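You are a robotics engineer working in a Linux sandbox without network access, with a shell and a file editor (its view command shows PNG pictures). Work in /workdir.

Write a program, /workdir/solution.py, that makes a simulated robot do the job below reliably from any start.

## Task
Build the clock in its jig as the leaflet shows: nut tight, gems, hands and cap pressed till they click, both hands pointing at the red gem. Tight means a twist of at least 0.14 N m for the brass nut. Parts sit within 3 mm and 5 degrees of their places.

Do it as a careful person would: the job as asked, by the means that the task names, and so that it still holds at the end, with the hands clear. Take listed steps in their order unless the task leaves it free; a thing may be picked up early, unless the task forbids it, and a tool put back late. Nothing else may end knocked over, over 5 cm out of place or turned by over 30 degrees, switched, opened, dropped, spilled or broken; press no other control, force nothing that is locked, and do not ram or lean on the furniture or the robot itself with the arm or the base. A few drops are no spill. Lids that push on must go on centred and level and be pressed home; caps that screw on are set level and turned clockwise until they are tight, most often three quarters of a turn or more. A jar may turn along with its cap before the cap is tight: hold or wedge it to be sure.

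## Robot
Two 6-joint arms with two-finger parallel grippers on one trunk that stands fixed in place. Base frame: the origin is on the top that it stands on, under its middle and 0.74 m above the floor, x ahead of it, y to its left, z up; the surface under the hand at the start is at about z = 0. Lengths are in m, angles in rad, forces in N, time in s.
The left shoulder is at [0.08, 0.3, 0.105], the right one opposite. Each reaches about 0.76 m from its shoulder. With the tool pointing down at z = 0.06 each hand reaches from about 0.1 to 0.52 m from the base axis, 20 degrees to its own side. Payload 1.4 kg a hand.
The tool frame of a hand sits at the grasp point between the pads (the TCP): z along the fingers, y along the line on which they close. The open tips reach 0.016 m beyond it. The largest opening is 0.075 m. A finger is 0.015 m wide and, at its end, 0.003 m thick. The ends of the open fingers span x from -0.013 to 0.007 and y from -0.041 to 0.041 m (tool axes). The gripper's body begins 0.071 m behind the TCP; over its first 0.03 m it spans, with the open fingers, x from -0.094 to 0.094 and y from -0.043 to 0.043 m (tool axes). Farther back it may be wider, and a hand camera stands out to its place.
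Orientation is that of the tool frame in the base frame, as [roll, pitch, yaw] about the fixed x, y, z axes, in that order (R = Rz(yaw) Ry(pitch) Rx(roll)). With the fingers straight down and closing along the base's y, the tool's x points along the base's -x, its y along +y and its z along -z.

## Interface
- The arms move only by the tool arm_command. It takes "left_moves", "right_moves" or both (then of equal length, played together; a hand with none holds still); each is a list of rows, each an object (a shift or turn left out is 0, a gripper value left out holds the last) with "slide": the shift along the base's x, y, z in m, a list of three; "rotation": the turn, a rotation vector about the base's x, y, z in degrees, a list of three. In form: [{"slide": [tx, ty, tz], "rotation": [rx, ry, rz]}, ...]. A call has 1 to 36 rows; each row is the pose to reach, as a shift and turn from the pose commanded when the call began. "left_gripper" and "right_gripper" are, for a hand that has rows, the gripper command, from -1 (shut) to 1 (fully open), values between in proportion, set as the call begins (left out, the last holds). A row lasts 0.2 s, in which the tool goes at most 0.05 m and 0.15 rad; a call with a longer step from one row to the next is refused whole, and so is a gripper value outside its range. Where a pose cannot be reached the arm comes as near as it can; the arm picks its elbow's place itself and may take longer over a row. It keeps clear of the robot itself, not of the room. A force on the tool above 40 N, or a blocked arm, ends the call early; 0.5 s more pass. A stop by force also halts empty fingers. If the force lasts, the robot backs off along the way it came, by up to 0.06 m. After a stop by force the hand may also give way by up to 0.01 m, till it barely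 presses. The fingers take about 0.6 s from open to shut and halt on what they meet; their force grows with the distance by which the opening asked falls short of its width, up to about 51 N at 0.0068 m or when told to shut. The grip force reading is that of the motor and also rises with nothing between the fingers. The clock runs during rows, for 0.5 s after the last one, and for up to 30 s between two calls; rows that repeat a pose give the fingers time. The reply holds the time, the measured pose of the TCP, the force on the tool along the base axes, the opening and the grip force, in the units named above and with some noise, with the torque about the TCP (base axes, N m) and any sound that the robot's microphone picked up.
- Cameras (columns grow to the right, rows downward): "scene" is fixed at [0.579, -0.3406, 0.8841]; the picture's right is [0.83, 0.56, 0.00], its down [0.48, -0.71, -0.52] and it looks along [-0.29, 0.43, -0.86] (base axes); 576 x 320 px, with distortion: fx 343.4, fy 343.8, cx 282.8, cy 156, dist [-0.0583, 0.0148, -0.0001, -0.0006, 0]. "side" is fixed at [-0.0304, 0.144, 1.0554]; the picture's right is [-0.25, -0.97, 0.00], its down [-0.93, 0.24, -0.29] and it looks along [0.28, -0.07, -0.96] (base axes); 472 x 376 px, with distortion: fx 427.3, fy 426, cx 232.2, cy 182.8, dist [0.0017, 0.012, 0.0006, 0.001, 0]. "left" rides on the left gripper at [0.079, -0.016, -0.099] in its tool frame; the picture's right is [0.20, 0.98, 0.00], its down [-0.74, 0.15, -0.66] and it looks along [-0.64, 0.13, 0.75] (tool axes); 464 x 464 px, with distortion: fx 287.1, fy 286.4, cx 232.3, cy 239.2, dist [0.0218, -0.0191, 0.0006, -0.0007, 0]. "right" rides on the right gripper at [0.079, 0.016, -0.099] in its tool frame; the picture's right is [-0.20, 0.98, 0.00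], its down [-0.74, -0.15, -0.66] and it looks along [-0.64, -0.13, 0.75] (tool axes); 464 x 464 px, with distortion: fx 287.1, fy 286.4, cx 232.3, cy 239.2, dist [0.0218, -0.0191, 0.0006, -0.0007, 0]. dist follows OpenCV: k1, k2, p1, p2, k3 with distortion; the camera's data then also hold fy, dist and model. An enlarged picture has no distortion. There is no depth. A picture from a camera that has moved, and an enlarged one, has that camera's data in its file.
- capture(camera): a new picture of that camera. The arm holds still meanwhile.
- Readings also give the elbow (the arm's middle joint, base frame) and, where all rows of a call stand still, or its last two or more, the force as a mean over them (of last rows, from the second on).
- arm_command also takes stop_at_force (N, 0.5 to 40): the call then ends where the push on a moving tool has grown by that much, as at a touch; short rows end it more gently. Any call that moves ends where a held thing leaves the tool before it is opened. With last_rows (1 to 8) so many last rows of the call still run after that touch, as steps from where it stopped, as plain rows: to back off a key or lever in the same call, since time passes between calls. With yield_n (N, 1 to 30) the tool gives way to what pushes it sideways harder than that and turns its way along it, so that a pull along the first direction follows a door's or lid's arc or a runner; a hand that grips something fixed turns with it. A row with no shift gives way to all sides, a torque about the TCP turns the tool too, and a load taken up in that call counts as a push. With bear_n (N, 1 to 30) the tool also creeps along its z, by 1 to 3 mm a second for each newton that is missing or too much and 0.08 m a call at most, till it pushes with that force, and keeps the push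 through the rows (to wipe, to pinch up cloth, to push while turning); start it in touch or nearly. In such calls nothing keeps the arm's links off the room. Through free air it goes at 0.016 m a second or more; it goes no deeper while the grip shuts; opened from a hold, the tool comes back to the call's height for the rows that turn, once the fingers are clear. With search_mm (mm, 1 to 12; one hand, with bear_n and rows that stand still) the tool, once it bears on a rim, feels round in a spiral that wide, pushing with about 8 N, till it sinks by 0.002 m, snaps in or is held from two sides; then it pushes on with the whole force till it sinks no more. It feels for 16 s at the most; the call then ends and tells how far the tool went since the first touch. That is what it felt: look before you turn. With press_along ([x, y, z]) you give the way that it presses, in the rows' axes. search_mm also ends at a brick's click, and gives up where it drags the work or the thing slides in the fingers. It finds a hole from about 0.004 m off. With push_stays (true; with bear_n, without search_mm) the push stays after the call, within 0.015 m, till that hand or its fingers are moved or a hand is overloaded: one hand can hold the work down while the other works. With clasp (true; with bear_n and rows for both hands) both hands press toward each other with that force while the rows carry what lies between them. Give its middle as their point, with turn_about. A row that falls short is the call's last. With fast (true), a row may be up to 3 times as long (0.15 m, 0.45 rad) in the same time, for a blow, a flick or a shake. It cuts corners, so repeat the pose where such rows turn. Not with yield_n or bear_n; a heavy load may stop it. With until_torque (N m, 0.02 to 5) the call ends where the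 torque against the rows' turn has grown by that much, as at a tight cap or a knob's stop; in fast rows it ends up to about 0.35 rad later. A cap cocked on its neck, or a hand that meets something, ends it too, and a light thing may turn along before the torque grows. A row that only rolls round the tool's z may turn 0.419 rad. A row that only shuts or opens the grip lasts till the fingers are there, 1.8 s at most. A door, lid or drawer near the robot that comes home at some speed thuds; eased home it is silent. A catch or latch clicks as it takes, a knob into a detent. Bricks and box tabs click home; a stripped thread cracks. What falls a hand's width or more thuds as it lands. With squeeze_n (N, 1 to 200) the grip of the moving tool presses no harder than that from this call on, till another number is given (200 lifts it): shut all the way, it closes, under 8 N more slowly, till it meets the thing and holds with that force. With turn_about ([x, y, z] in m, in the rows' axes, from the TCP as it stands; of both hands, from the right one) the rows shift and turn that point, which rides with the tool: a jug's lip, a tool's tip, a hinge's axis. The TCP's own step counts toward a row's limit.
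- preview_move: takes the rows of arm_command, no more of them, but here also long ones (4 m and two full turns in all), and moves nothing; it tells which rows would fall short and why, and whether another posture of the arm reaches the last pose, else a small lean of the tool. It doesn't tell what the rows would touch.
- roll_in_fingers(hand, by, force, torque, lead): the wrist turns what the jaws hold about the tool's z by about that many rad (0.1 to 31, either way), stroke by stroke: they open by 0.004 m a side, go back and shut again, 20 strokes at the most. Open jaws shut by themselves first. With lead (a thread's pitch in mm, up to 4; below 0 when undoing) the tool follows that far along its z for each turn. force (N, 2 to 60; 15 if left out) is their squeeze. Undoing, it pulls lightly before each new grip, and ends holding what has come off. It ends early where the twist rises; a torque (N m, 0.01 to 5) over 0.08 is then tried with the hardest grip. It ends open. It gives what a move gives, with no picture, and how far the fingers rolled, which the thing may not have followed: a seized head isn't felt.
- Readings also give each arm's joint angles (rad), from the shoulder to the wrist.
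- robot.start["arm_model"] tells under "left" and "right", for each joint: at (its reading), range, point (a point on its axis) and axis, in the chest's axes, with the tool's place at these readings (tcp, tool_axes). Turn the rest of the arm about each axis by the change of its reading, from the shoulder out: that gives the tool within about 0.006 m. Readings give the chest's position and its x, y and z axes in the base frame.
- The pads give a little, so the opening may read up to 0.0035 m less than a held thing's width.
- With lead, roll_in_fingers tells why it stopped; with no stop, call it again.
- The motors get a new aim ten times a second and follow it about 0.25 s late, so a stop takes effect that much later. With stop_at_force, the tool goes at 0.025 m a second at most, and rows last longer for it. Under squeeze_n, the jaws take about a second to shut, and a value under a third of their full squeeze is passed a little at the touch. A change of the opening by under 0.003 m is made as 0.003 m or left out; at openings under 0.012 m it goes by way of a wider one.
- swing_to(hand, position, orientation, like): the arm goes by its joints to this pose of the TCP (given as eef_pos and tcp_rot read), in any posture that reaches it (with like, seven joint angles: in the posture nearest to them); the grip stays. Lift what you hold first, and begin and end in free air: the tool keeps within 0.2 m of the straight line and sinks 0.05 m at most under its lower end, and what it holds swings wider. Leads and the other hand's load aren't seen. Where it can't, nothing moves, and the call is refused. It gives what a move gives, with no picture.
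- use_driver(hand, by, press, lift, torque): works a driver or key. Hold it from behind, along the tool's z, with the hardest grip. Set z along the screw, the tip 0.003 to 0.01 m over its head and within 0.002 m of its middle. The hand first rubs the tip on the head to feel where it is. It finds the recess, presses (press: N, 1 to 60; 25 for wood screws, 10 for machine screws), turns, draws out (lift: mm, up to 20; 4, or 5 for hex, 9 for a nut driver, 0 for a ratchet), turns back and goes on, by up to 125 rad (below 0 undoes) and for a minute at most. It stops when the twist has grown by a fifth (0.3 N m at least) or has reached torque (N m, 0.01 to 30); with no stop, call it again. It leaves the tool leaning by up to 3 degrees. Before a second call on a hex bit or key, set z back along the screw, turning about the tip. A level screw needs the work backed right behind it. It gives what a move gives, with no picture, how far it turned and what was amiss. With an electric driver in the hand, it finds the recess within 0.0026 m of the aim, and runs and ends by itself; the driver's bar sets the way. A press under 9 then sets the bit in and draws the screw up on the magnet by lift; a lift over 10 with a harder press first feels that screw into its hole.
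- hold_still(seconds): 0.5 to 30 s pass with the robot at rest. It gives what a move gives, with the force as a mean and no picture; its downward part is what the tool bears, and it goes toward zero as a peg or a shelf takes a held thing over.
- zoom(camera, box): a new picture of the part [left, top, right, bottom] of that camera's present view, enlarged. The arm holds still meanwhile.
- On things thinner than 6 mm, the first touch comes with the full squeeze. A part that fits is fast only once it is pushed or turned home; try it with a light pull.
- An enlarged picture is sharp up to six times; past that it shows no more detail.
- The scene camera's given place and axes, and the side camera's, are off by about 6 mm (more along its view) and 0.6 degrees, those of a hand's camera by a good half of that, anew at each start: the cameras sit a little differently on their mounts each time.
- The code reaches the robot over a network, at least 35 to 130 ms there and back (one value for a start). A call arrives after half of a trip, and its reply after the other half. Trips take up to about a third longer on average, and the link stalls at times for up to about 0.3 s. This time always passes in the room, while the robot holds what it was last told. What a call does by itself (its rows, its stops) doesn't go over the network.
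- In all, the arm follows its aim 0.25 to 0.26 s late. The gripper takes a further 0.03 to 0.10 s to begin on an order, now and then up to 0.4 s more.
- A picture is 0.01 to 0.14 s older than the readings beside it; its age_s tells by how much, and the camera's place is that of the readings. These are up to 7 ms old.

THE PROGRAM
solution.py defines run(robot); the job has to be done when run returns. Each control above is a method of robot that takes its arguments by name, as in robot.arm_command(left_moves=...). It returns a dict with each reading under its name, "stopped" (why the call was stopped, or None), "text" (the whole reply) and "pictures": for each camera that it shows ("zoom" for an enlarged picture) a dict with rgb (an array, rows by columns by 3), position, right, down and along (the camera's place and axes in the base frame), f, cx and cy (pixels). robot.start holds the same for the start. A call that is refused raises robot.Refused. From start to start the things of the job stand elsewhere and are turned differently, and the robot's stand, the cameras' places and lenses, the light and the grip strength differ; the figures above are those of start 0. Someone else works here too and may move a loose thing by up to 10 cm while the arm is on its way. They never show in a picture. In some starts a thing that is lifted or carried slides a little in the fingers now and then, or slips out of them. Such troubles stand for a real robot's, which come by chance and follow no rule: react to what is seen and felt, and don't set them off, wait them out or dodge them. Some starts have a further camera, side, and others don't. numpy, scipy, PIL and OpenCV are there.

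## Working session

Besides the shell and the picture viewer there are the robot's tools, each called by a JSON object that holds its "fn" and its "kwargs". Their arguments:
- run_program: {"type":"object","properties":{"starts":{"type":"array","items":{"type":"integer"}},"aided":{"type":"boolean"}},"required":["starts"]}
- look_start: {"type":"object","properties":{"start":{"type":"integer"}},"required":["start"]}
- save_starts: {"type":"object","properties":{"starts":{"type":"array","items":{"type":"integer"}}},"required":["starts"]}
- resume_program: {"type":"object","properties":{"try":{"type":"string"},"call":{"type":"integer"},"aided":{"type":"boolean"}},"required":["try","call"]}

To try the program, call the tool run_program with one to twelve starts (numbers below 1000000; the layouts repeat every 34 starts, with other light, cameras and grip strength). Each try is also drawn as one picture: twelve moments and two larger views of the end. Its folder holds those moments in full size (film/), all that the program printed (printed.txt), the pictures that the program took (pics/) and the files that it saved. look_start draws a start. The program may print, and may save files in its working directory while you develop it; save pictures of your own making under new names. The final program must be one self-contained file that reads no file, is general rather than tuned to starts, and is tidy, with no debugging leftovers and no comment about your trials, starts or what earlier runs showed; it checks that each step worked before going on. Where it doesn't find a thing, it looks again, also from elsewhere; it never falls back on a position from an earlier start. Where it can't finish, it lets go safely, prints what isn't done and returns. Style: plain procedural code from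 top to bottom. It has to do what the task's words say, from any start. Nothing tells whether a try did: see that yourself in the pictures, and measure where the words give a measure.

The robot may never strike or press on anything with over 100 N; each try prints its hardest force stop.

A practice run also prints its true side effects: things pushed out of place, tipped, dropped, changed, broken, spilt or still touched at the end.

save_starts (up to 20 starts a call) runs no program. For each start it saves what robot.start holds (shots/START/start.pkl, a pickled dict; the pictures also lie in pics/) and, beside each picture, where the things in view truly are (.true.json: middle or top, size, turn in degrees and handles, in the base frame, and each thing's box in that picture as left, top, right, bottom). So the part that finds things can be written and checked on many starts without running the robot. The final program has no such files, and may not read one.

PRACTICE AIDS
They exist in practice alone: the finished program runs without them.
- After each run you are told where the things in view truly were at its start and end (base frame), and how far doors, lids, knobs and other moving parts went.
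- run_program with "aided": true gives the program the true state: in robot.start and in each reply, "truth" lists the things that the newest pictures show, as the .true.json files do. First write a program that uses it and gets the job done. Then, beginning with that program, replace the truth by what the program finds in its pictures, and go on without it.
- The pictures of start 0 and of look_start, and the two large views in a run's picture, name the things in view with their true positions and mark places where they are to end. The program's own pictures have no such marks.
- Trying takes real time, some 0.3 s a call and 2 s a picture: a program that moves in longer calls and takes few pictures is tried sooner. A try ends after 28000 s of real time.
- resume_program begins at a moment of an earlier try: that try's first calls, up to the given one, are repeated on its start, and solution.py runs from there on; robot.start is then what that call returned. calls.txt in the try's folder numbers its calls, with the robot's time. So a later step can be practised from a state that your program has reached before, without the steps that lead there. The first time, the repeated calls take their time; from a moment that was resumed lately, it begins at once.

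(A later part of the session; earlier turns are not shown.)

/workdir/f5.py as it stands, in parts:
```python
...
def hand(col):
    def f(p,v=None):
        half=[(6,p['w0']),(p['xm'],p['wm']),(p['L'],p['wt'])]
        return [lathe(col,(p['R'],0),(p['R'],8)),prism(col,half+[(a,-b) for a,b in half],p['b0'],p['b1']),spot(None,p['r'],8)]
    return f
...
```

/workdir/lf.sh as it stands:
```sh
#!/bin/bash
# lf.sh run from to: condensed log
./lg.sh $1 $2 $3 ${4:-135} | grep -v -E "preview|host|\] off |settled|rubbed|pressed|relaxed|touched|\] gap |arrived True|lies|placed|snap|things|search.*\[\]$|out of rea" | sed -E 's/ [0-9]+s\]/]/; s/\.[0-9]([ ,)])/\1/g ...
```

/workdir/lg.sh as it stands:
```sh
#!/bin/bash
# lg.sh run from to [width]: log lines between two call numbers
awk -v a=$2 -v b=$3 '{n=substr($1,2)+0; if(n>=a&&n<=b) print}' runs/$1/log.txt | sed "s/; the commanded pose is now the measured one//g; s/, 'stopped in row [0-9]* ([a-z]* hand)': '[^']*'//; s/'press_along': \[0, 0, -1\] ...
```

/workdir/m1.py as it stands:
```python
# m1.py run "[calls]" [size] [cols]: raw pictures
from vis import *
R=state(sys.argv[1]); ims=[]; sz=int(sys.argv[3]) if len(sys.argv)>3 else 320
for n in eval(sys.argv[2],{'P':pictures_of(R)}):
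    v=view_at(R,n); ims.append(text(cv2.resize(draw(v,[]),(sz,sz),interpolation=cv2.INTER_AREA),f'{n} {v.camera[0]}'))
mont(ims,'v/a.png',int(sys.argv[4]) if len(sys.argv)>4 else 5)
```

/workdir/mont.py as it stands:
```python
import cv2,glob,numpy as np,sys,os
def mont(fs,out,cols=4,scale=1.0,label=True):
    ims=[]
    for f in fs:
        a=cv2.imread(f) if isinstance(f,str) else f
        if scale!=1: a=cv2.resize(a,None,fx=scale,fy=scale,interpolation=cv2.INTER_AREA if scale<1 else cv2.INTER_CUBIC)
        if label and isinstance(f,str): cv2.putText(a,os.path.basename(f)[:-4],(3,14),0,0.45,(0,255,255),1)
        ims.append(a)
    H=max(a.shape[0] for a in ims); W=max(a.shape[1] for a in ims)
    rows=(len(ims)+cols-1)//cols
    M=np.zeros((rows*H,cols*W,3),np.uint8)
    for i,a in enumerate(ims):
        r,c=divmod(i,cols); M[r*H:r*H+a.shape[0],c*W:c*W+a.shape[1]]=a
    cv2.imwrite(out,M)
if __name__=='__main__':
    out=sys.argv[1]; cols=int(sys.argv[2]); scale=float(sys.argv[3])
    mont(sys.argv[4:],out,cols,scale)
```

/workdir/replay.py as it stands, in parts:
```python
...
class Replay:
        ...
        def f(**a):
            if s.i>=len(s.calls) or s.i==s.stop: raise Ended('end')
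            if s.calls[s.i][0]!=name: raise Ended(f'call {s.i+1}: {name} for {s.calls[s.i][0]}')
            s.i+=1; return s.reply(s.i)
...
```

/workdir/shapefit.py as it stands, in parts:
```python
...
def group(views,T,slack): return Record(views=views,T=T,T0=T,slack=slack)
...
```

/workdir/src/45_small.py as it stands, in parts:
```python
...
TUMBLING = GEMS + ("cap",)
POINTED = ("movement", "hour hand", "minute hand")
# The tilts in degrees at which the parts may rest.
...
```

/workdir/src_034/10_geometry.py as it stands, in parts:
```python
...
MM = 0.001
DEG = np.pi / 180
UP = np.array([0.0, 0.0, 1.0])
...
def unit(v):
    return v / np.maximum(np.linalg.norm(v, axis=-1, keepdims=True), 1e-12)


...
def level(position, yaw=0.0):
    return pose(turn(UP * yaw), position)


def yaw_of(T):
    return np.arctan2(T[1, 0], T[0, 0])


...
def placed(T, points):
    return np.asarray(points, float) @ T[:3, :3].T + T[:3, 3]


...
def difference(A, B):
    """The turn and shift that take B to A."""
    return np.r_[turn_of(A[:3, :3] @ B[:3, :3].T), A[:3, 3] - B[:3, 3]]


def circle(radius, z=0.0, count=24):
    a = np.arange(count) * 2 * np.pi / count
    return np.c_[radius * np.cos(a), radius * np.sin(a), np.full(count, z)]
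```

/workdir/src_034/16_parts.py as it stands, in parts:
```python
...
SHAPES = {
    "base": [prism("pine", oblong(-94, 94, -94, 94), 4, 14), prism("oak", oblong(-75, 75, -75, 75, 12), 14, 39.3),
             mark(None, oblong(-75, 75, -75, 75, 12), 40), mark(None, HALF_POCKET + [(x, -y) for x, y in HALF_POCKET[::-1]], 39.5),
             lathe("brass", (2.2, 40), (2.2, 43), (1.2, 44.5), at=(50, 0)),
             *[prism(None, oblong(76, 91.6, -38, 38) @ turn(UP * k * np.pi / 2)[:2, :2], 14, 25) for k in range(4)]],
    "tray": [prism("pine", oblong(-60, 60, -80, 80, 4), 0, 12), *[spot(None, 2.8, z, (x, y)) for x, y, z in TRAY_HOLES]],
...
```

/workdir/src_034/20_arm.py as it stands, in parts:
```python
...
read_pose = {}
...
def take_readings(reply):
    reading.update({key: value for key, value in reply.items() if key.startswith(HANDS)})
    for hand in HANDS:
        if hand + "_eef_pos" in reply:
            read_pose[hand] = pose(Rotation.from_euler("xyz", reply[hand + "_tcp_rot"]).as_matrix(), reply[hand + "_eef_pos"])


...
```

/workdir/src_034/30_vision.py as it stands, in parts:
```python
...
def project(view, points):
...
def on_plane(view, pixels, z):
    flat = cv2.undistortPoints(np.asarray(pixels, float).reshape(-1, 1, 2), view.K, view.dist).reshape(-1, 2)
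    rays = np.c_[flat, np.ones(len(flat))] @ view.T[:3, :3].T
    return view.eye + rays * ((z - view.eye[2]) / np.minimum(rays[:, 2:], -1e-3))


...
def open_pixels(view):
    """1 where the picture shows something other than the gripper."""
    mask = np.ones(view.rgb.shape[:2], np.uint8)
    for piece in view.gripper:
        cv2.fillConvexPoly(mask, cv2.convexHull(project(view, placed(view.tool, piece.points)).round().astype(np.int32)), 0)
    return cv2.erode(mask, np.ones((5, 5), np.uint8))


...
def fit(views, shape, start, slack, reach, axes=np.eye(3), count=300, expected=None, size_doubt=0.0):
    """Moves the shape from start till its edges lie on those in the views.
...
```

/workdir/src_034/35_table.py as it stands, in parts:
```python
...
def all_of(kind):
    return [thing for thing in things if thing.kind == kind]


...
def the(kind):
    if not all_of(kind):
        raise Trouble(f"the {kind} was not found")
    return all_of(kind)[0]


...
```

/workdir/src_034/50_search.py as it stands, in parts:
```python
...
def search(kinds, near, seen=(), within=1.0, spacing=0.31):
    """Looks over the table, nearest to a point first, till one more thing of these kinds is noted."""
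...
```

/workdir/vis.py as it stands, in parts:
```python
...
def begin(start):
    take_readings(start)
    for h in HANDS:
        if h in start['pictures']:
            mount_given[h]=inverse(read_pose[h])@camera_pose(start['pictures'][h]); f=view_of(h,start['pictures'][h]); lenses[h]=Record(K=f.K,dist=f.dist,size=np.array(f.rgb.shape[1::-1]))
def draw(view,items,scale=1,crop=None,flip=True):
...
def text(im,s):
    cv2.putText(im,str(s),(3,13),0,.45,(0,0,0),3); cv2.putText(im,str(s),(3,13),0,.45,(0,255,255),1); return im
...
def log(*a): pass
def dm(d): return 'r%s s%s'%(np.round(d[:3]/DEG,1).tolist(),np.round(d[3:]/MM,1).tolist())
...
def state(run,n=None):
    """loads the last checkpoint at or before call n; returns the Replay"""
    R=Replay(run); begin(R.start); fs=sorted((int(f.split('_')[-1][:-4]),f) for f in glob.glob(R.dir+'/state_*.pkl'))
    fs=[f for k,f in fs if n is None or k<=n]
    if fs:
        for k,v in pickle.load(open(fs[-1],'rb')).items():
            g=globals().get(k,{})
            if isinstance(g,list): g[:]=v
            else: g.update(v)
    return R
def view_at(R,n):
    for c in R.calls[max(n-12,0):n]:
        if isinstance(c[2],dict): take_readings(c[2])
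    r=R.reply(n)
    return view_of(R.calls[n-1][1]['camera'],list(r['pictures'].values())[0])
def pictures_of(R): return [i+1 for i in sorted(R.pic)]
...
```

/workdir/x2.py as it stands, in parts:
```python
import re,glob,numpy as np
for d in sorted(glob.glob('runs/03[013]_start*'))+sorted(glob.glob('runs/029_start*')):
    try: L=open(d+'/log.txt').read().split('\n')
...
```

```bash
cd /workdir; cat > y1.py <<'E'
from vis import *
R=state('034_start33'); B=the('base').T; ims=[]
print([p for p in pictures_of(R) if 680<p<720])
for n in (25,29,686,688,870,692):
    if n not in pictures_of(R): continue
    v=view_at(R,n); im=cv2.resize(v.raw[:,:,::-1].astype(np.uint8),None,fx=1.5,fy=1.5)
    for pts,col in (([(185,y,0) for y in range(-190,291,5)],(0,0,255)),([(185+.3*z,-190,z) for z in range(0,200,5)],(0,0,255)),([(205,y,0) for y in range(-190,291,20)],(0,255,0))):
        P=placed(B,np.array(pts)*MM); P=P[(P-v.eye)@v.T[:3,2]>.03]
        for u in project(v,P)*1.5: cv2.circle(im,tuple(u.astype(int)),1,col,-1)
    ims.append(text(cv2.resize(im[::-1,::-1].copy(),(520,520),interpolation=cv2.INTER_AREA),n))
mont(ims,'v/a.png',3)
E
python3 y1.py
```

```text
[683, 684, 686, 688, 690, 692, 694, 696, 698, 700, 702, 704, 706, 708, 710, 712, 714, 718]
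```

View /workdir/v/a.png

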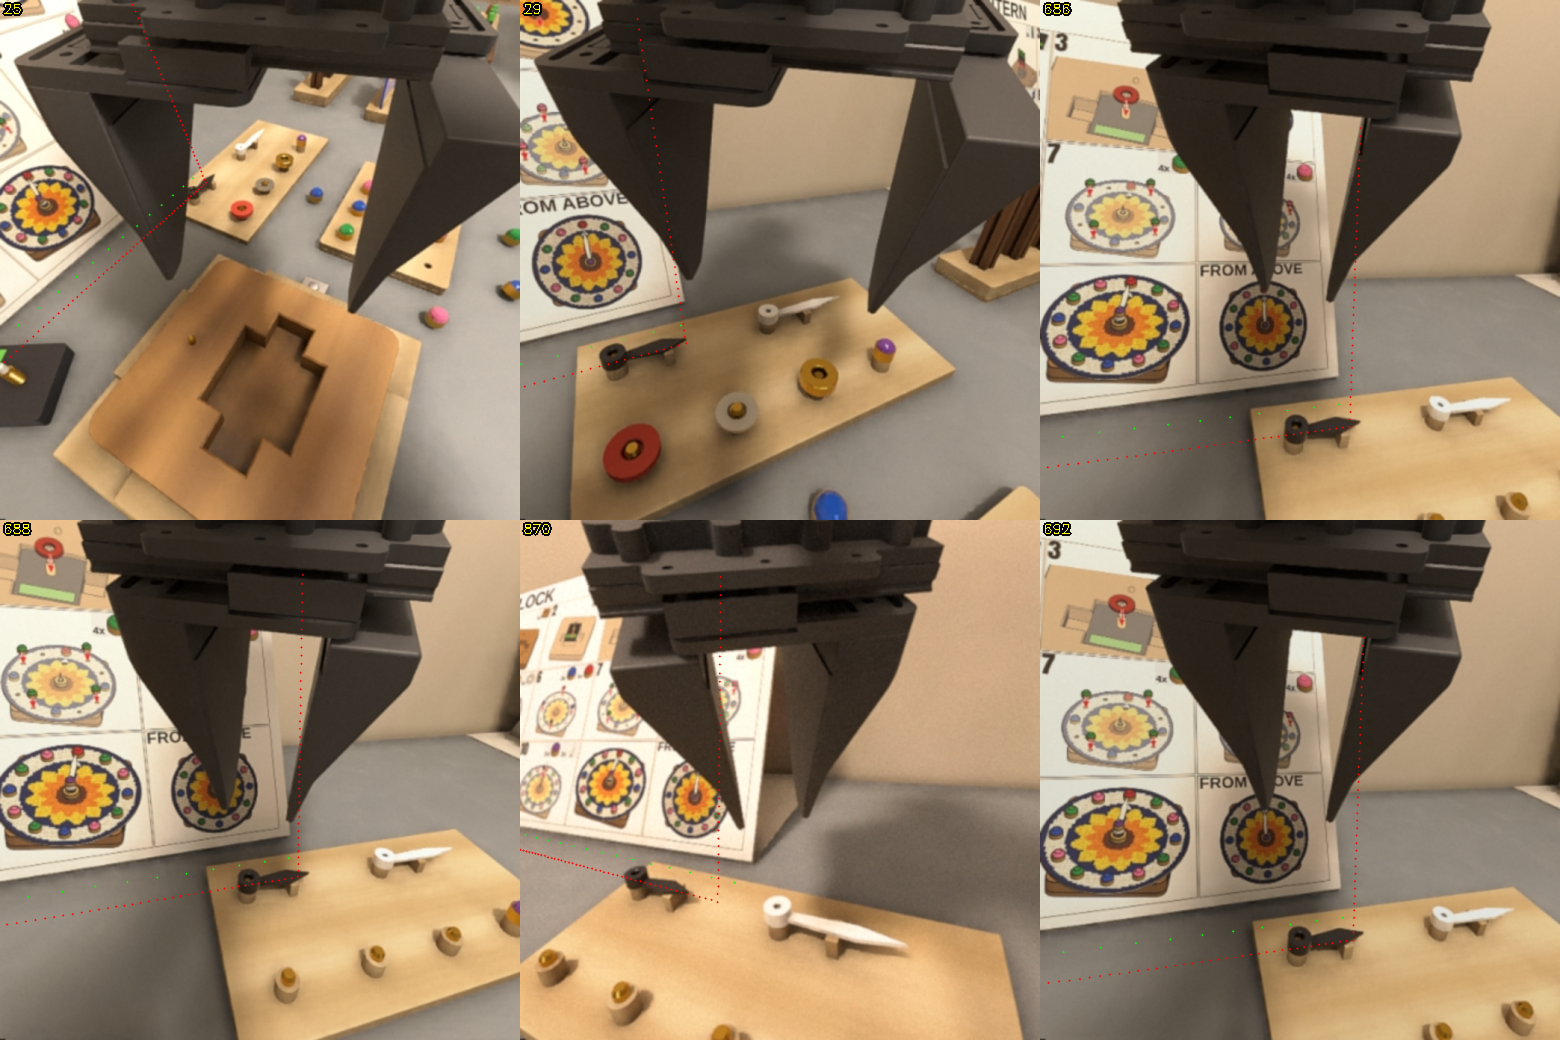

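```bash
cd /workdir; cat > y2.py <<'E'
from vis import *
import os
seen=set(); out=[]
for d in sorted(glob.glob('runs/03[1-4]_start*')+glob.glob('runs/029_start*'),reverse=True):
    run=d.split('/')[1]; s=int(run.split('start')[1])%34
    fs=sorted(int(f.split('_')[-1][:-4]) for f in glob.glob(d+'/state_*.pkl'))
    if s in seen or not fs: continue
    seen.add(s); R=state(run,fs[0]); B=the('base').T; pts=[]
    for n in [p for p in pictures_of(R) if p<=fs[0]]:
        v=view_at(R,n)
        m=((v.rgb.min(-1)>1.25)&(v.rgb.min(-1)>.7*v.rgb.max(-1))).astype(np.uint8)*open_pixels(v)
        m=cv2.morphologyEx(m,cv2.MORPH_OPEN,np.ones((3,3),np.uint8))
        yy,xx=np.nonzero(m)
        if len(xx)<50: continue
        P=on_plane(v,np.c_[xx,yy],0.); P=P[np.linalg.norm(P-v.eye,axis=1)<.45]; P=P-B[:3,3]
        pts.append(P[(P[:,0]>.15)&(P[:,0]<.3)&(abs(P[:,1])<.3)])
    P=np.concatenate(pts)/MM
    def edge(a,b):
        q=P[(P[:,1]>a)&(P[:,1]<b)]; return round(np.percentile(q[:,0],1)) if len(q)>30 else None
    Q=P[P[:,0]<(edge(-150,-50) or 200)+20]
    h=[t for t in all_of('hour hand')]
    out.append((s,'base',np.round(B[:2,3]/MM),round(yaw_of(B)/DEG,1),[edge(a,a+60) for a in (-240,-180,-120,-60,0,60,120)],round(np.percentile(Q[:,1],.5)) if len(Q) else None,'hh',h and np.round((h[0].T-B)[:2,3]/MM)))
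for o in sorted(out,key=lambda o:o[0]): print(*o)
E
time python3 y2.py
```

```text
0 base [324. 132.] 0.6 [201, 202, 204, 206, 208, 209, 218] -299 hh [ 145. -161.]
1 base [340. 128.] -0.5 [160, 212, 216, 216, 217, 218, 226] -296 hh [ 145. -146.]
2 base [337. 227.] -0.3 [170, 205, 204, 208, 203, 205, 206] -294 hh []
3 base [343. 229.] -0.2 [214, 211, 211, 213, 214, 218, 217] -294 hh [ 154. -192.]
4 base [347. 226.] -1.0 [212, 216, 219, 221, 222, 224, 150] -284 hh [ 144. -164.]
5 base [330. 331.] 0.1 [220, 221, 218, 216, 217, 154, 150] -293 hh [ 148. -176.]
6 base [331. 325.] -1.2 [204, 217, 217, 217, 225, 229, 231] -295 hh [ 148. -161.]
7 base [327. 237.] 0.7 [167, 203, 204, 206, 208, 211, 212] -295 hh []
8 base [331. 327.] -0.3 [212, 212, 211, 210, 210, 209, 150] -243 hh [ 129. -159.]
9 base [350. 114.] -3.2 [193, 151, 150, 150, 150, 150, 151] -155 hh [ 117. -216.]
10 base [346. 332.] -0.9 [208, 204, 204, 210, 207, 207, 210] -296 hh [ 141. -162.]
11 base [341. 132.] 0.2 [202, 203, 207, 206, 207, 209, 218] -299 hh [ 143. -160.]
12 base [331. 138.] 2.1 [None, 223, 221, 217, 214, 214, 153] -297 hh [ 149. -156.]
13 base [327. 127.] -1.2 [224, 216, 217, 214, 213, 212, 150] -298 hh [ 141. -165.]
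14 base [320. 129.] -0.3 [198, 198, 198, 198, 201, 203, 206] -299 hh [ 132. -177.]
15 base [345. 329.] -0.8 [211, 213, 214, 215, 214, 215, 151] -294 hh [ 155. -188.]
16 base [339. 174.] -1.4 [197, 194, 196, 196, 197, 199, 204] -298 hh [ 140. -165.]
17 base [332. 333.] 0.6 [169, 206, 206, 208, 209, 205, 204] -295 hh [ 147. -159.]
18 base [331. 139.] 1.9 [150, 206, 206, 203, 202, 201, 201] -268 hh [ 118. -135.]
19 base [323.  25.] 0.1 [202, 204, 207, 210, 212, 215, 150] -296 hh [ 146. -160.]
20 base [339. 133.] 0.2 [None, 219, 222, 219, 219, 151, 150] -298 hh [ 154. -165.]
21 base [330. 234.] 0.3 [167, 220, 215, 214, 210, 206, 202] -293 hh [ 146. -161.]
22 base [341. 179.] -0.3 [231, 215, 213, 215, 216, 221, 220] -281 hh [ 154. -148.]
23 base [322. 237.] 0.2 [175, 214, 217, 219, 218, 221, 225] -278 hh [ 160. -151.]
24 base [328. 125.] -1.1 [217, 208, 209, 208, 215, 216, 151] -298 hh [ 153. -181.]
25 base [332. 223.] -1.3 [202, 201, 201, 201, 201, 205, 207] -297 hh [ 132. -177.]
26 base [341. 225.] -1.1 [154, 215, 216, 218, 219, 193, 222] -286 hh [ 131. -149.]
27 base [329. 134.] 0.3 [None, 202, 202, 201, 201, 204, 204] -294 hh [ 140. -193.]
28 base [331. 180.] -0.6 [231, 213, 213, 213, 214, 215, 216] -299 hh [ 144. -164.]
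29 base [327. 237.] 0.9 [226, 226, 225, 222, 221, 220, 163] -208 hh [ 145. -219.]
30 base [339. 228.] -0.3 [211, 212, 212, 213, 213, 214, 150] -291 hh [ 144. -165.]
31 base [340. 170.] -2.2 [207, 209, 211, 213, 213, 221, 222] -294 hh [ 142. -188.]
32 base [332. 328.] -0.9 [166, 202, 204, 206, 226, 228, None] -273 hh [ 148. -140.]
33 base [331. 229.] -0.8 [176, 222, 221, 220, 219, 185, 219] -288 hh [ 170. -151.]
real	0m26.875s
user	0m24.827s
sys	0m0.715s
```

```bash
cd /workdir; ./lf.sh 034_start13 480 1500 | grep -n -i "green" | head -12; python3 - <<'E'
from vis import *
R=Replay('034_start13'); print(len(R.calls))
E
```

```text
1:[484] in hand green gem q 0.72 s 0.62 r[4,-1,0.4] s[1,-0,-2.1] [2,0,11.3]
3:[501] CHECKPOINT green gem
4:[502] plan green gem (75 -32 4 y31 t30) left (83 -27 19 y48 t149) lean 0 direct True rough False 0 gap 31
5:[506] inspect left green gem (74 -32 4 y31 t31) q 0.78 s 0.77 moved [-1,-0,0.5] sunk -0.48
6:[516] in hand green gem q 0 s 0.71 r[-2,-3,0.1] s[0,0,-1.0] [1,0,13.2]
7:[520] in hand green gem q 0.71 s 0.79 r[-0,0,0.4] s[0,-0,-1.3] [2,0,13.1]
8:[529] CHECKPOINT green gem
9:[531] search ['green gem','gem'] [360,8,0.0] 1 [('green gem','(341 20 4 y14 t30)')]
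10:[553] search ['green gem','gem'] [240,-71,12.0] 1 [('green gem','(332 14 13 y9 t30)')]
11:[553] plan green gem (332 14 13 y9 t30) left (337 13 32 y22 t172) lean -30 direct True rough False 1.77 gap
12:[559] inspect left green gem (341 21 4 y12 t31) q 0.86 s 0.65 moved [9,7,-8.6] sunk -0.48
13:[578] search ['green gem','gem'] [280,8,0.0] 1 [('green gem','(333 21 13 y13 t31)')]
1593
```

```bash
cd /workdir; python3 m1.py 034_start13 "[531,559,560]" 500 3
```

```text
(no output)
```

View /workdir/v/a.png

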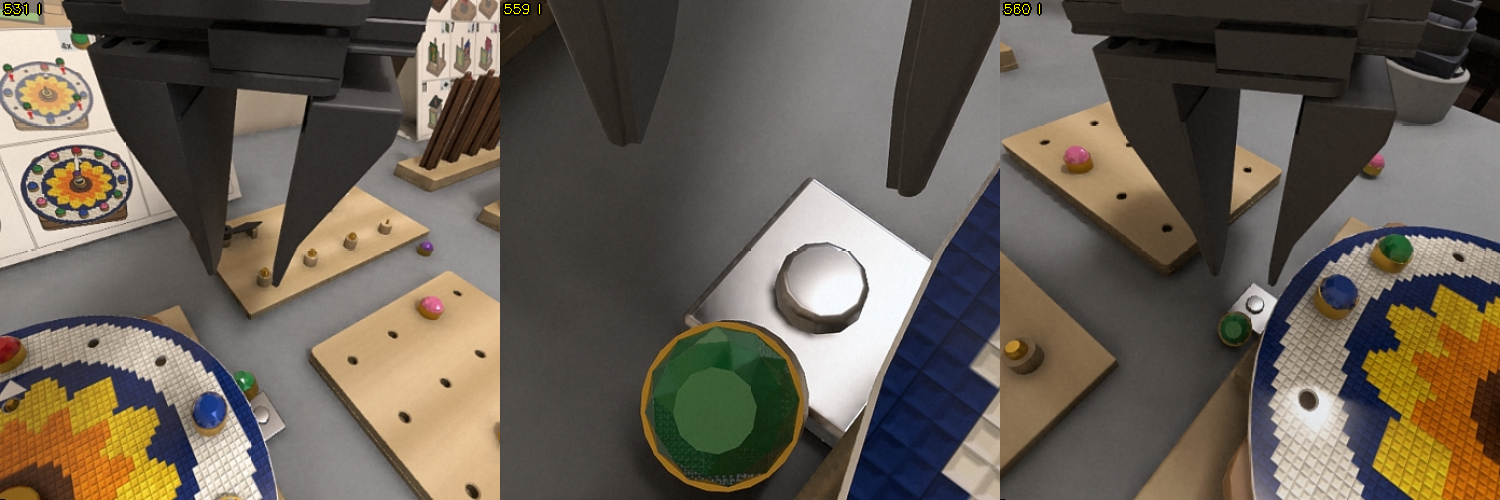

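```bash
cd /workdir; cat x10.py; grep -n -A12 "plan rubber" runs/034_start11/log.txt | cut -c1-150 | head -40
```

```text
# true vs estimated offsets of gems at the first touch
from vis import *
import re
rows=[]
for d in sorted(glob.glob('runs/%s_start*'%sys.argv[1])):
    run=d[5:]; R=state(run); L=open(d+'/log.txt').read().split('\n'); kind=None; out=[]; dial=None
    for c in R.calls:
        for t in (c[2].get('truth') or []) if isinstance(c[2],dict) else []:
            if t['name']=='clock dial': dial=t
    for j,l in enumerate(L):
        m=re.search(r'\] inspect (left|right) ',l)
        if m: hand=m.group(1)
        m=re.search(r'\] in hand ([a-z ]+?) q',l)
        if m: kind=m.group(1)
        m=re.search(r'^\[(\d+) .*\] touched at \[(.*?)\]',l)
        if m and 'gem' in kind:
            n=int(m.group(1)); est=np.array(eval(m.group(2))); r=R.calls[n-1][2]; take_readings(r); P=read_pose[hand]
            tr=[t for t in r.get('truth') or [] if t['name']==kind and t['centre'][2]>0.045 and np.linalg.norm(np.array(t['centre'][:2])-P[:2,3])<0.035]
            if not tr: continue
            t=min(tr,key=lambda t:np.linalg.norm(np.array(t['centre'][:2])-P[:2,3]))
            holes=np.array([np.array(dial['centre'])+turn(UP*((dial['yaw']+90)*DEG-h*np.pi/6))@[.076,0,0] for h in range(12)])
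            o=(np.array(t['centre'])-holes)[:,:2]; o=o[np.linalg.norm(o,axis=1).argmin()]/MM
            a=unit(-P[:2,0]); e=o-est[:2]
            res=''
            for k in L[j+1:j+16]:
                if 'rubbed' in k: res+='r'
                if 'pressed to' in k: res+='p'
                if 'no click' in k: res+='X'
                if 'lies' in k or 'TROUBLE' in k: break
            out.append('%s(%.0f,%.0f)z%.0f%s'%(hand[0],e@a,e@[-a[1],a[0]],t['centre'][2]*1000-49,res)); rows.append((e@a,e@[-a[1],a[0]],*o))
    print(run[4:],*out)
rows=np.array(rows); print(len(rows),rows.mean(0),rows.std(0))
25:[76 431s] plan rubber washer (426.1 -33.7 18.1 y-2.3 t0.4) left (425.2 -33.0 32.7 y139.0 t164.6) lean 15.0 direct True rough False 0.76 gap 39.0
26-[80 437s] inspect left rubber washer (427.7 -31.3 17.0 y-3.2 t1.1) q 0.82 s 0.94 moved [1.6, 2.4, -1.1] sunk 1.22
27-[88 446s] arrived True r[0.1, 0.2, -0.3] s[-0.7, 0.6, -0.5]
28-[89 449s] gap rubber washer 7 23.7
29-[91 453s] in hand rubber washer q 0.77 s 0.87 r[1.3, 1.0, -0.2] s[1.1, 0.1, 2.3] [4.5, 0.1, 14.9]
30-[93 462s] host base q 0.58 r[-0.3, -0.3, -0.0] s[1.2, 0.2, -1.2]
31-[94 463s] in hand rubber washer q 0.79 s 0.91 r[0.2, 0.1, 0.1] s[-0.0, -0.0, 0.1] [4.4, 0.1, 15.0]
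32-[94 463s] off [-3.1, 1.8, 50.9] 1.05
33-[95 465s] settled [1.3, 0.4, 47.1]
34-[96 466s] host base q 0.56 r[-0.0, -0.0, -0.0] s[0.1, 0.4, 0.0]
35-[97 467s] in hand rubber washer q 0.79 s 0.91 r[0.0, -0.0, 0.0] s[0.0, -0.0, -0.0] [4.5, 0.1, 15.0]
36-[97 467s] off [0.2, -0.0, 47.4] 0.36
37-[103 479s] settled [0.0, 1.0, 41.5]
```

```bash
cd /workdir; cat > y3.py <<'E'
# true offsets of rings at entry (ahead,left) and their heights, vs. the estimate
from vis import *
import re
names={'rubber washer':'rubber washer','steel washer':'steel washer','nut':'brass nut','hour hand':'hour hand','minute hand':'minute hand'}
rows={k:[] for k in names}
for d in sorted(sum((glob.glob('runs/%s_start*'%a) for a in sys.argv[1:]),[])):
    run=d[5:]; R=Replay(run); begin(R.start); L=open(d+'/log.txt').read().split('\n'); kind=None; out=[]; mv=None
    for c in R.calls:
        for t in (c[2].get('truth') or []) if isinstance(c[2],dict) else []:
            if t['name']=='clock movement': mv=t
    for j,l in enumerate(L):
        m=re.search(r'\] inspect (left|right) ',l)
        if m: hand=m.group(1)
        m=re.search(r'\] in hand ([a-z ]+?) q',l)
        if m: kind=m.group(1)
        m=re.search(r'^\[(\d+) .*\] settled \[(.*?)\]',l)
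        if m and kind in ('rubber washer','steel washer','nut') and 'host' not in L[j+1]:
            n=int(m.group(1)); est=np.array(eval(m.group(2))); r=R.calls[n-1][2]; take_readings(r); P=read_pose[hand]
            tr=[t for t in r.get('truth') or [] if t['name']==names[kind]]
            if not tr or not mv: continue
            t=tr[0]; o=(np.array(t['centre'])-mv['centre'])[:2]/MM; a=unit(-P[:2,0]); e=o-est[:2]
            seat={'rubber washer':36+2,'steel washer':44+1,'nut':46+4}[kind]
            dz=t['centre'][2]/MM-seat-est[2]
            out.append('%s %s(%.1f,%.1f) z%.1f'%(kind[:3],hand[0],e@a,e@[-a[1],a[0]],dz)); rows[kind].append((e@a,e@[-a[1],a[0]],dz,np.hypot(*o)))
    if out: print(run,*out,sep='  ')
for k,r in rows.items():
    if r: print(k,len(r),np.mean(r,0),np.std(r,0))
E
python3 y3.py 033 034
```

```text
033_start10  rub l(6.5,1.5) z-1.6  ste l(6.4,-1.8) z-2.8  nut l(5.1,-2.7) z-0.3
033_start14  rub l(5.4,2.2) z0.8  ste l(7.5,-0.2) z-0.6
033_start15  rub l(5.8,0.1) z-0.4  ste l(5.7,-3.7) z-0.1  nut l(4.7,-3.1) z0.6
033_start16  rub l(5.4,2.8) z0.1  ste l(6.3,0.7) z-0.9  nut l(4.7,0.5) z0.5  nut l(-0.5,-6.7) z-0.7
033_start17  rub l(7.2,-1.6) z0.1  ste l(5.7,-1.4) z-1.6  nut l(6.0,-3.8) z0.0
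033_start25  rub l(5.7,-0.0) z-0.3  ste l(8.4,4.7) z-1.8  nut l(7.3,1.4) z0.4
033_start28  rub l(7.3,3.9) z-0.6  ste l(6.8,3.6) z-1.0  nut l(6.1,2.8) z-0.2
033_start3  rub l(4.5,4.1) z0.4  ste l(5.7,0.6) z-0.5  nut l(5.3,0.5) z0.3
033_start30  rub l(5.3,1.7) z-1.5  ste l(6.5,4.7) z-1.8  nut l(4.0,2.0) z-0.5
033_start31  rub l(5.3,3.4) z-0.6  ste l(7.1,-0.2) z-0.6  nut l(4.5,0.7) z0.9
033_start4  rub l(5.3,3.6) z-0.7  ste l(7.2,-1.6) z-0.9  nut l(5.1,-1.2) z0.8
033_start9  rub l(4.5,3.6) z-1.0  ste r(1.2,-2.9) z0.7  nut r(-0.8,-2.6) z0.8
034_start11  rub l(3.2,4.3) z-0.5  rub l(4.4,-0.3) z1.4
034_start13  rub l(4.9,2.8) z-0.7  ste l(6.5,0.6) z-0.6  nut l(4.7,0.3) z0.5
034_start14  rub l(7.1,2.2) z-0.6  ste l(6.5,1.0) z0.2  nut l(4.8,0.5) z1.1
034_start18  rub l(5.5,2.9) z-1.3  ste l(5.6,4.7) z-1.4  nut l(3.5,5.2) z0.1
034_start21  rub l(5.1,2.1) z-0.4  ste l(6.7,1.7) z0.1  nut l(1.6,3.4) z2.7
034_start22  rub l(3.4,3.1) z-1.1  ste l(5.2,1.7) z-1.4  nut l(3.9,-0.4) z-0.1
034_start23  rub l(6.9,1.4) z-1.4  ste l(8.4,1.3) z-1.9  nut l(7.8,0.0) z-2.4
034_start24  rub l(4.8,1.8) z0.5  ste l(6.6,0.5) z-0.4  nut l(1.6,-3.8) z-1.2
034_start25  rub l(2.5,5.6) z1.1  ste l(8.3,3.2) z-0.8  nut l(6.1,4.8) z0.0
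034_start26  rub l(4.6,1.0) z0.2  ste l(5.4,-0.1) z-0.9  nut l(4.4,-0.9) z0.1
034_start33  rub l(5.8,0.5) z-1.5  ste l(7.5,0.6) z-2.3  nut l(6.3,-0.8) z-0.7
034_start5  rub l(5.4,-2.6) z-1.0  ste l(7.4,-0.5) z-1.8  nut l(7.2,-0.6) z-1.9
rubber washer 25 [ 5.27  2.   -0.42  6.04] [1.18 1.87 0.81 0.9 ]
steel washer 23 [ 6.46  0.75 -1.    6.87] [1.44 2.25 0.83 1.08]
nut 23 [ 4.49 -0.19  0.03  5.48] [2.19 2.77 1.02 1.25]
```

```bash
cd /workdir; sed -i "s/o=(np.array(t\['centre'\])-mv\['centre'\])\[:2\]\/MM;/o=(np.array(t['centre'])-mv['centre'])[:2]\/MM-turn(UP*(mv['yaw']+90)*DEG)[:2,0]*6;/" y3.py; python3 y3.py 031 033 034 | cut -c1-130
```

```text
033_start10  rub l(0.6,2.1) z-1.6  ste l(0.5,-0.7) z-2.8  nut l(-0.7,-1.2) z-0.3
033_start14  rub l(0.5,-1.2) z0.8  ste l(2.2,-3.0) z-0.6
033_start15  rub l(-0.1,1.1) z-0.4  ste l(-0.2,-3.0) z-0.1  nut l(-1.2,-1.6) z0.6
033_start16  rub l(-0.3,0.9) z0.1  ste l(0.7,-1.5) z-0.9  nut l(-0.8,-2.0) z0.5  nut l(-1.9,-0.9) z-0.7
033_start17  rub l(1.2,-1.2) z0.1  ste l(-0.3,-0.9) z-1.6  nut l(0.1,-2.8) z0.0
033_start25  rub l(-0.2,-1.2) z-0.3  ste l(2.7,2.9) z-1.8  nut l(1.4,0.1) z0.4
033_start28  rub l(2.0,1.2) z-0.6  ste l(1.0,2.0) z-1.0  nut l(0.3,1.4) z-0.2
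033_start3  rub l(-1.4,3.0) z0.4  ste l(-0.1,-0.8) z-0.5  nut l(-0.5,-1.2) z0.3
033_start30  rub l(-0.6,0.4) z-1.5  ste l(0.8,2.8) z-1.8  nut l(-1.8,0.3) z-0.5
033_start31  rub l(-0.4,1.4) z-0.6  ste l(1.4,-2.2) z-0.6  nut l(-1.3,-0.9) z0.9
033_start4  rub l(-0.4,1.8) z-0.7  ste l(1.3,-2.7) z-0.9  nut l(-0.8,-2.0) z0.8
033_start9  rub l(-0.6,0.3) z-1.0  ste r(-1.7,2.4) z0.7  nut r(-4.2,2.4) z0.8
034_start11  rub l(-1.9,1.2) z-0.5  rub l(-1.6,0.4) z1.4
034_start13  rub l(-0.3,-0.2) z-0.7  ste l(1.1,-1.9) z-0.6  nut l(-0.4,-2.9) z0.5
034_start14  rub l(1.8,-0.6) z-0.6  ste l(1.3,-1.9) z0.2  nut l(-0.5,-2.4) z1.1
034_start18  rub l(0.4,-0.2) z-1.3  ste l(0.2,2.0) z-1.4  nut l(-1.5,1.9) z0.1
034_start21  rub l(-0.8,0.8) z-0.4  ste l(0.8,0.8) z0.1  nut l(-4.2,1.8) z2.7
034_start22  rub l(-2.0,0.5) z-1.1  ste l(-0.3,-0.6) z-1.4  nut l(-1.8,-2.4) z-0.1
034_start23  rub l(1.2,-0.5) z-1.4  ste l(2.6,-0.2) z-1.9  nut l(2.1,-1.8) z-2.4
034_start24  rub l(-0.5,-1.1) z0.5  ste l(1.2,-2.3) z-0.4  nut l(-2.3,0.8) z-1.2
034_start25  rub l(-1.0,0.7) z1.1  ste l(2.4,1.9) z-0.8  nut l(0.4,3.0) z0.0
034_start26  rub l(-1.3,-0.0) z0.2  ste l(-0.5,-1.5) z-0.9  nut l(-1.4,-2.5) z0.1
034_start33  rub l(-0.1,-0.7) z-1.5  ste l(1.8,-1.1) z-2.3  nut l(0.6,-2.5) z-0.7
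034_start5  rub l(-0.6,-2.3) z-1.0  ste l(1.4,0.2) z-1.8  nut l(1.3,0.6) z-1.9
rubber washer 25 [-0.26  0.26 -0.42  1.49] [1.02 1.19 0.81 0.75]
steel washer 23 [ 0.88 -0.39 -1.    2.18] [1.07 1.88 0.83 0.81]
nut 23 [-0.82 -0.65  0.03  2.25] [1.52 1.78 1.02 0.89]
```

```bash
cd /workdir; python3 - <<'E'
from vis import *
for run in ('034_start13','034_start14','034_start25','033_start15','033_start30'):
    R=Replay(run); last={}; print(run)
    L=open('runs/'+run+'/log.txt').read().split('\n')
    n=[int(l[1:].split()[0]) for l in L if 'ring at' in l]
    print(*[l[:70] for l in L if 'ring at' in l],sep=' | ')
    for k in n[1:3]:
        for j in (k-2,k,k+3):
            tr={t['name']:t for t in R.calls[j-1][2].get('truth') or []}
            print(' ',j,R.calls[j-1][0],[(a[-6:],[round(x*1000) for x in tr[a]['centre']],tr[a]['yaw'],tr[a]['tilt']) for a in ('clock movement','clock dial','steel washer','brass nut') if a in tr])
E
```

```text
034_start13
[85 336s] ring at [-1.4, -0.5, 21.2] 0.34 | [152 495s] ring at [0.1, 1.0, 14.6] 0.49 | [179 538s] ring at [-1.2, -0.1, 15.1] 0.15
  150 arm_command [('vement', [330, 129, 47], -90.0, 0), ('k dial', [336, 128, 42], -88.0, 0), ('washer', [337, 129, 77], -69.0, 0), ('ss nut', [422, -135, 22], -90.0, 0)]
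  152 zoom [('vement', [330, 129, 47], -90.0, 0), ('k dial', [336, 128, 42], -88.0, 0), ('washer', [337, 129, 59], -69.0, 0), ('ss nut', [422, -135, 22], -90.0, 0)]
  155 capture [('vement', [330, 129, 47], -90.0, 0), ('k dial', [336, 128, 42], -88.0, 0), ('washer', [337, 129, 45], -69.0, 0), ('ss nut', [422, -135, 22], -90.0, 0)]
  177 arm_command [('vement', [330, 129, 47], -90.0, 0), ('k dial', [336, 128, 42], -88.0, 0), ('washer', [337, 129, 45], -69.0, 0), ('ss nut', [335, 129, 82], -82.0, 1)]
  179 zoom [('vement', [330, 129, 47], -90.0, 0), ('k dial', [336, 128, 42], -88.0, 0), ('washer', [337, 129, 45], -69.0, 0), ('ss nut', [335, 128, 65], -82.0, 1)]
  182 arm_command [('vement', [330, 129, 47], -90.0, 0), ('k dial', [336, 128, 42], -89.0, 0), ('washer', [337, 129, 45], -66.0, 0), ('ss nut', [336, 129, 56], -79.0, 0)]
034_start14
[101 440s] ring at [1.6, 2.2, 24.7] 1.45 | [170 614s] ring at [-0.6, 0.2, 14.0] 0.35 | [192 652s] ring at [-0.0, 0.1, 14.2] 0.32
  168 arm_command [('vement', [331, 129, 47], -90.0, 0), ('k dial', [337, 128, 42], -88.0, 0), ('washer', [338, 128, 78], -52.0, 0), ('ss nut', [414, -152, 22], -88.0, 0)]
  170 zoom [('vement', [331, 129, 47], -90.0, 0), ('k dial', [337, 128, 42], -88.0, 0), ('washer', [338, 129, 59], -52.0, 0), ('ss nut', [414, -152, 22], -88.0, 0)]
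  173 capture [('vement', [331, 129, 47], -90.0, 0), ('k dial', [337, 128, 42], -88.0, 0), ('washer', [336, 129, 45], -52.0, 0), ('ss nut', [414, -152, 22], -88.0, 0)]
  190 arm_command [('vement', [331, 129, 47], -90.0, 0), ('k dial', [337, 128, 42], -88.0, 0), ('washer', [336, 129, 45], -52.0, 0), ('ss nut', [335, 128, 85], -68.0, 1)]
  192 zoom [('vement', [331, 129, 47], -90.0, 0), ('k dial', [337, 128, 42], -88.0, 0), ('washer', [336, 129, 45], -52.0, 0), ('ss nut', [336, 128, 65], -68.0, 1)]
  195 arm_command [('vement', [330, 129, 47], -90.0, 0), ('k dial', [337, 129, 42], -89.0, 0), ('washer', [337, 128, 45], -52.0, 0), ('ss nut', [336, 129, 56], -43.0, 0)]
034_start25
[137 489s] ring at [-0.8, 1.2, 20.9] 2.92 | [198 616s] ring at [-0.5, -1.0, 10.7] 2.1 | [223 652s] ring at [-0.6, 0.4, 17.0] 0.37
  196 arm_command [('vement', [332, 231, 47], -90.0, 0), ('k dial', [338, 232, 42], -92.0, 0), ('washer', [338, 231, 78], -71.0, 1), ('ss nut', [417, -50, 22], -87.0, 0)]
  198 zoom [('vement', [332, 231, 47], -90.0, 0), ('k dial', [338, 232, 42], -92.0, 0), ('washer', [339, 231, 55], -80.0, 2), ('ss nut', [417, -50, 22], -87.0, 0)]
  201 capture [('vement', [332, 231, 47], -90.0, 0), ('k dial', [338, 232, 42], -92.0, 0), ('washer', [338, 231, 45], -79.0, 0), ('ss nut', [417, -50, 22], -87.0, 0)]
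  221 arm_command [('vement', [332, 231, 47], -90.0, 0), ('k dial', [338, 232, 42], -92.0, 0), ('washer', [338, 231, 45], -79.0, 0), ('ss nut', [337, 232, 82], -69.0, 0)]
  223 zoom [('vement', [332, 231, 47], -90.0, 0), ('k dial', [338, 232, 42], -92.0, 0), ('washer', [338, 231, 45], -79.0, 0), ('ss nut', [337, 232, 67], -69.0, 0)]
  226 arm_command [('vement', [331, 231, 47], -90.0, 0), ('k dial', [337, 232, 42], -92.0, 0), ('washer', [337, 232, 45], -79.0, 0), ('ss nut', [337, 231, 56], -72.0, 0)]
033_start15
[81 405s] ring at [0.3, -1.3, 20.9] 1.07 | [158 592s] ring at [-1.2, -0.4, 13.2] 0.17 | [194 656s] ring at [1.7, 1.3, 13.6] 0.76
  156 arm_command [('vement', [330, 329, 47], -90.0, 0), ('k dial', [336, 328, 42], -88.0, 0), ('washer', [337, 327, 78], -65.0, 0), ('ss nut', [432, 37, 22], -87.0, 0)]
  158 zoom [('vement', [330, 329, 47], -90.0, 0), ('k dial', [336, 328, 42], -88.0, 0), ('washer', [336, 327, 57], -65.0, 0), ('ss nut', [432, 37, 22], -87.0, 0)]
  161 capture [('vement', [330, 329, 47], -90.0, 0), ('k dial', [336, 328, 42], -88.0, 0), ('washer', [336, 328, 51], -59.0, 36), ('ss nut', [432, 37, 22], -87.0, 0)]
  192 arm_command [('vement', [330, 329, 47], -90.0, 0), ('k dial', [336, 328, 42], -88.0, 0), ('washer', [336, 329, 45], -65.0, 0), ('ss nut', [336, 328, 84], -46.0, 1)]
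  194 zoom [('vement', [330, 329, 47], -90.0, 0), ('k dial', [336, 328, 42], -88.0, 0), ('washer', [336, 329, 45], -65.0, 0), ('ss nut', [336, 330, 64], -45.0, 1)]
  197 arm_command [('vement', [331, 329, 47], -91.0, 0), ('k dial', [337, 330, 42], -90.0, 0), ('washer', [336, 330, 45], -66.0, 0), ('ss nut', [337, 329, 56], -48.0, 0)]
033_start30
[80 373s] ring at [1.7, -0.3, 24.1] 0.64 | [143 515s] ring at [0.6, 0.2, 13.6] 0.32 | [169 568s] ring at [-3.0, 0.9, 15.6] 1.22
  141 arm_command [('vement', [332, 230, 47], -90.0, 0), ('k dial', [338, 231, 42], -91.0, 0), ('washer', [339, 231, 76], -57.0, 1), ('ss nut', [427, -39, 22], -88.0, 0)]
  143 zoom [('vement', [332, 230, 47], -90.0, 0), ('k dial', [338, 231, 42], -91.0, 0), ('washer', [339, 232, 57], -57.0, 0), ('ss nut', [427, -39, 22], -88.0, 0)]
  146 capture [('vement', [331, 230, 47], -90.0, 0), ('k dial', [338, 231, 42], -91.0, 0), ('washer', [337, 230, 45], -68.0, 0), ('ss nut', [427, -39, 22], -88.0, 0)]
  167 arm_command [('vement', [331, 230, 47], -90.0, 0), ('k dial', [338, 231, 42], -91.0, 0), ('washer', [337, 230, 45], -68.0, 0), ('ss nut', [337, 230, 82], -67.0, 0)]
  169 zoom [('vement', [331, 230, 47], -90.0, 0), ('k dial', [337, 231, 42], -91.0, 0), ('washer', [336, 230, 45], -68.0, 0), ('ss nut', [334, 230, 66], -67.0, 1)]
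  172 arm_command [('vement', [331, 230, 47], -90.0, 0), ('k dial', [337, 229, 42], -90.0, 0), ('washer', [337, 230, 45], -65.0, 0), ('ss nut', [337, 230, 56], -83.0, 0)]
```

```bash
cd /workdir; sed -i "s/            if not tr or not mv: continue/            mv=([t for t in r.get('truth') or [] if t['name']=='clock movement']+[None])[0]\n            if not tr or not mv: continue/; s/e=o-est\[:2\]/e=o/" y3.py; python3 y3.py 033 034 | cut -c1-130
```

```text
033_start10  rub l(1.1,0.9) z-1.6  ste l(0.8,-1.1) z-2.8  nut l(-0.2,-1.0) z-0.3
033_start14  rub l(-1.4,0.2) z0.8  ste l(1.0,-1.8) z-0.6
033_start15  rub l(1.1,0.9) z-0.4  ste l(0.8,-2.1) z-0.1  nut l(-0.2,-1.0) z0.6
033_start16  rub l(0.0,0.0) z0.1  ste l(2.2,-0.2) z-0.9  nut l(0.4,-0.9) z0.5  nut l(-1.0,-0.3) z-0.7
033_start17  rub l(-0.1,-1.0) z0.1  ste l(-0.1,-1.0) z-1.6  nut l(-0.2,-1.0) z0.0
033_start25  rub l(0.2,-1.0) z-0.3  ste l(1.3,2.5) z-1.8  nut l(1.2,-0.7) z0.4
033_start28  rub l(0.4,1.3) z-0.6  ste l(-0.5,1.9) z-1.0  nut l(-1.2,0.7) z-0.2
033_start3  rub l(-0.5,3.0) z0.4  ste l(1.2,-0.7) z-0.5  nut l(0.3,-1.0) z0.3
033_start30  rub l(0.0,0.0) z-1.5  ste l(0.6,1.3) z-1.8  nut l(0.0,0.0) z-0.5
033_start31  rub l(0.0,0.0) z-0.6  ste l(1.0,-2.8) z-0.6  nut l(-1.0,-0.3) z0.9
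033_start4  rub l(0.6,1.3) z-0.7  ste l(1.3,-1.8) z-0.9  nut l(-1.0,-0.1) z0.8
033_start9  rub l(0.8,0.5) z-1.0  ste r(0.0,-0.0) z0.7  nut r(-2.8,0.5) z0.8
034_start11  rub l(-1.6,2.6) z-0.5  rub l(-3.0,0.4) z1.4
034_start13  rub l(-0.5,0.8) z-0.7  ste l(0.9,0.4) z-0.6  nut l(-0.8,-0.5) z0.5
034_start14  rub l(1.3,-0.4) z-0.6  ste l(1.4,-0.4) z0.2  nut l(-1.3,-1.8) z1.1
034_start18  rub l(-0.4,-1.4) z-1.3  ste l(-0.4,0.9) z-1.4  nut l(-1.4,0.3) z0.1
034_start21  rub l(-1.0,-0.2) z-0.4  ste l(1.0,0.1) z0.1  nut l(-3.4,1.2) z2.7
034_start22  rub l(-0.9,-0.4) z-1.1  ste l(2.2,-0.2) z-1.4  nut l(0.3,-0.9) z-0.1
034_start23  rub l(-0.6,-1.3) z-1.4  ste l(1.9,0.5) z-1.9  nut l(1.5,-1.6) z-2.4
034_start24  rub l(-0.9,-0.5) z0.5  ste l(1.4,-0.4) z-0.4  nut l(-1.4,0.1) z-1.2
034_start25  rub l(-0.6,-0.8) z1.1  ste l(0.0,0.0) z-0.8  nut l(-1.3,0.6) z0.0
034_start26  rub l(0.2,-1.0) z0.2  ste l(0.0,0.0) z-0.9  nut l(-0.7,-1.2) z0.1
034_start33  rub l(0.0,0.0) z-1.5  ste l(2.9,0.8) z-2.3  nut l(1.0,0.3) z-0.7
034_start5  rub l(-1.1,-0.9) z-1.0  ste l(1.2,1.9) z-1.8  nut l(1.4,1.8) z-1.9
rubber washer 25 [-0.26  0.12 -0.42  1.22] [0.94 1.09 0.81 0.81]
steel washer 23 [ 0.96 -0.09 -1.    1.61] [0.85 1.3  0.83 0.87]
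nut 23 [-0.51 -0.3   0.03  1.42] [1.2  0.88 1.02 0.74]
```

```bash
cd /workdir; cat > y1.py <<'E'
from vis import *
ims=[]
for run,n in (('034_start11',96),('033_start3',None)):
    L=open('runs/'+run+'/log.txt').read().split('\n')
    if n is None:
        j=[i for i,l in enumerate(L) if 'ring at' in l][0]; n=[int(l[1:].split()[0]) for l in L[:j] if 'host base' in l][-1]
    R=state(run,n); v=view_at(R,n); B=the('base').T
    for k in range(3): B=fit([v],SHAPES['base'],B,[0.7*DEG,0.7*DEG,2*DEG,4*MM,4*MM,2.5*MM],4*MM).T
    M=B@level(.02*UP); ims.append(draw(v,[(SHAPES['base'],B)],1.5))
    z=view_at(R,n+1)
    f=fit([v],SHAPES['movement'],M,[.3*DEG,.3*DEG,2*DEG,3*MM,3*MM,.5*MM],3*MM); print(f.quality,dm(difference(f.T,M)))
    f=fit([z],SHAPES['movement'],M,[.3*DEG,.3*DEG,2*DEG,3*MM,3*MM,.5*MM],3*MM); print(f.quality,dm(difference(f.T,M)))
    ims.append(cv2.resize(draw(z,[(SHAPES['movement'],M)],1),(696,696)))
mont(ims,'v/a.png',2)
E
python3 y1.py
```

```text
0.5953092234110154 r[-0.0, -0.0, -0.1] s[0.1, -0.9, -0.1]
0.555434568371485 r[0.3, 0.1, 0.0] s[0.6, -1.0, -0.1]
0.5998786928230491 r[0.1, -0.3, -0.2] s[0.4, -0.5, -0.1]
0.61173653178622 r[-0.3, -0.5, -0.4] s[0.1, -0.6, 0.3]
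```

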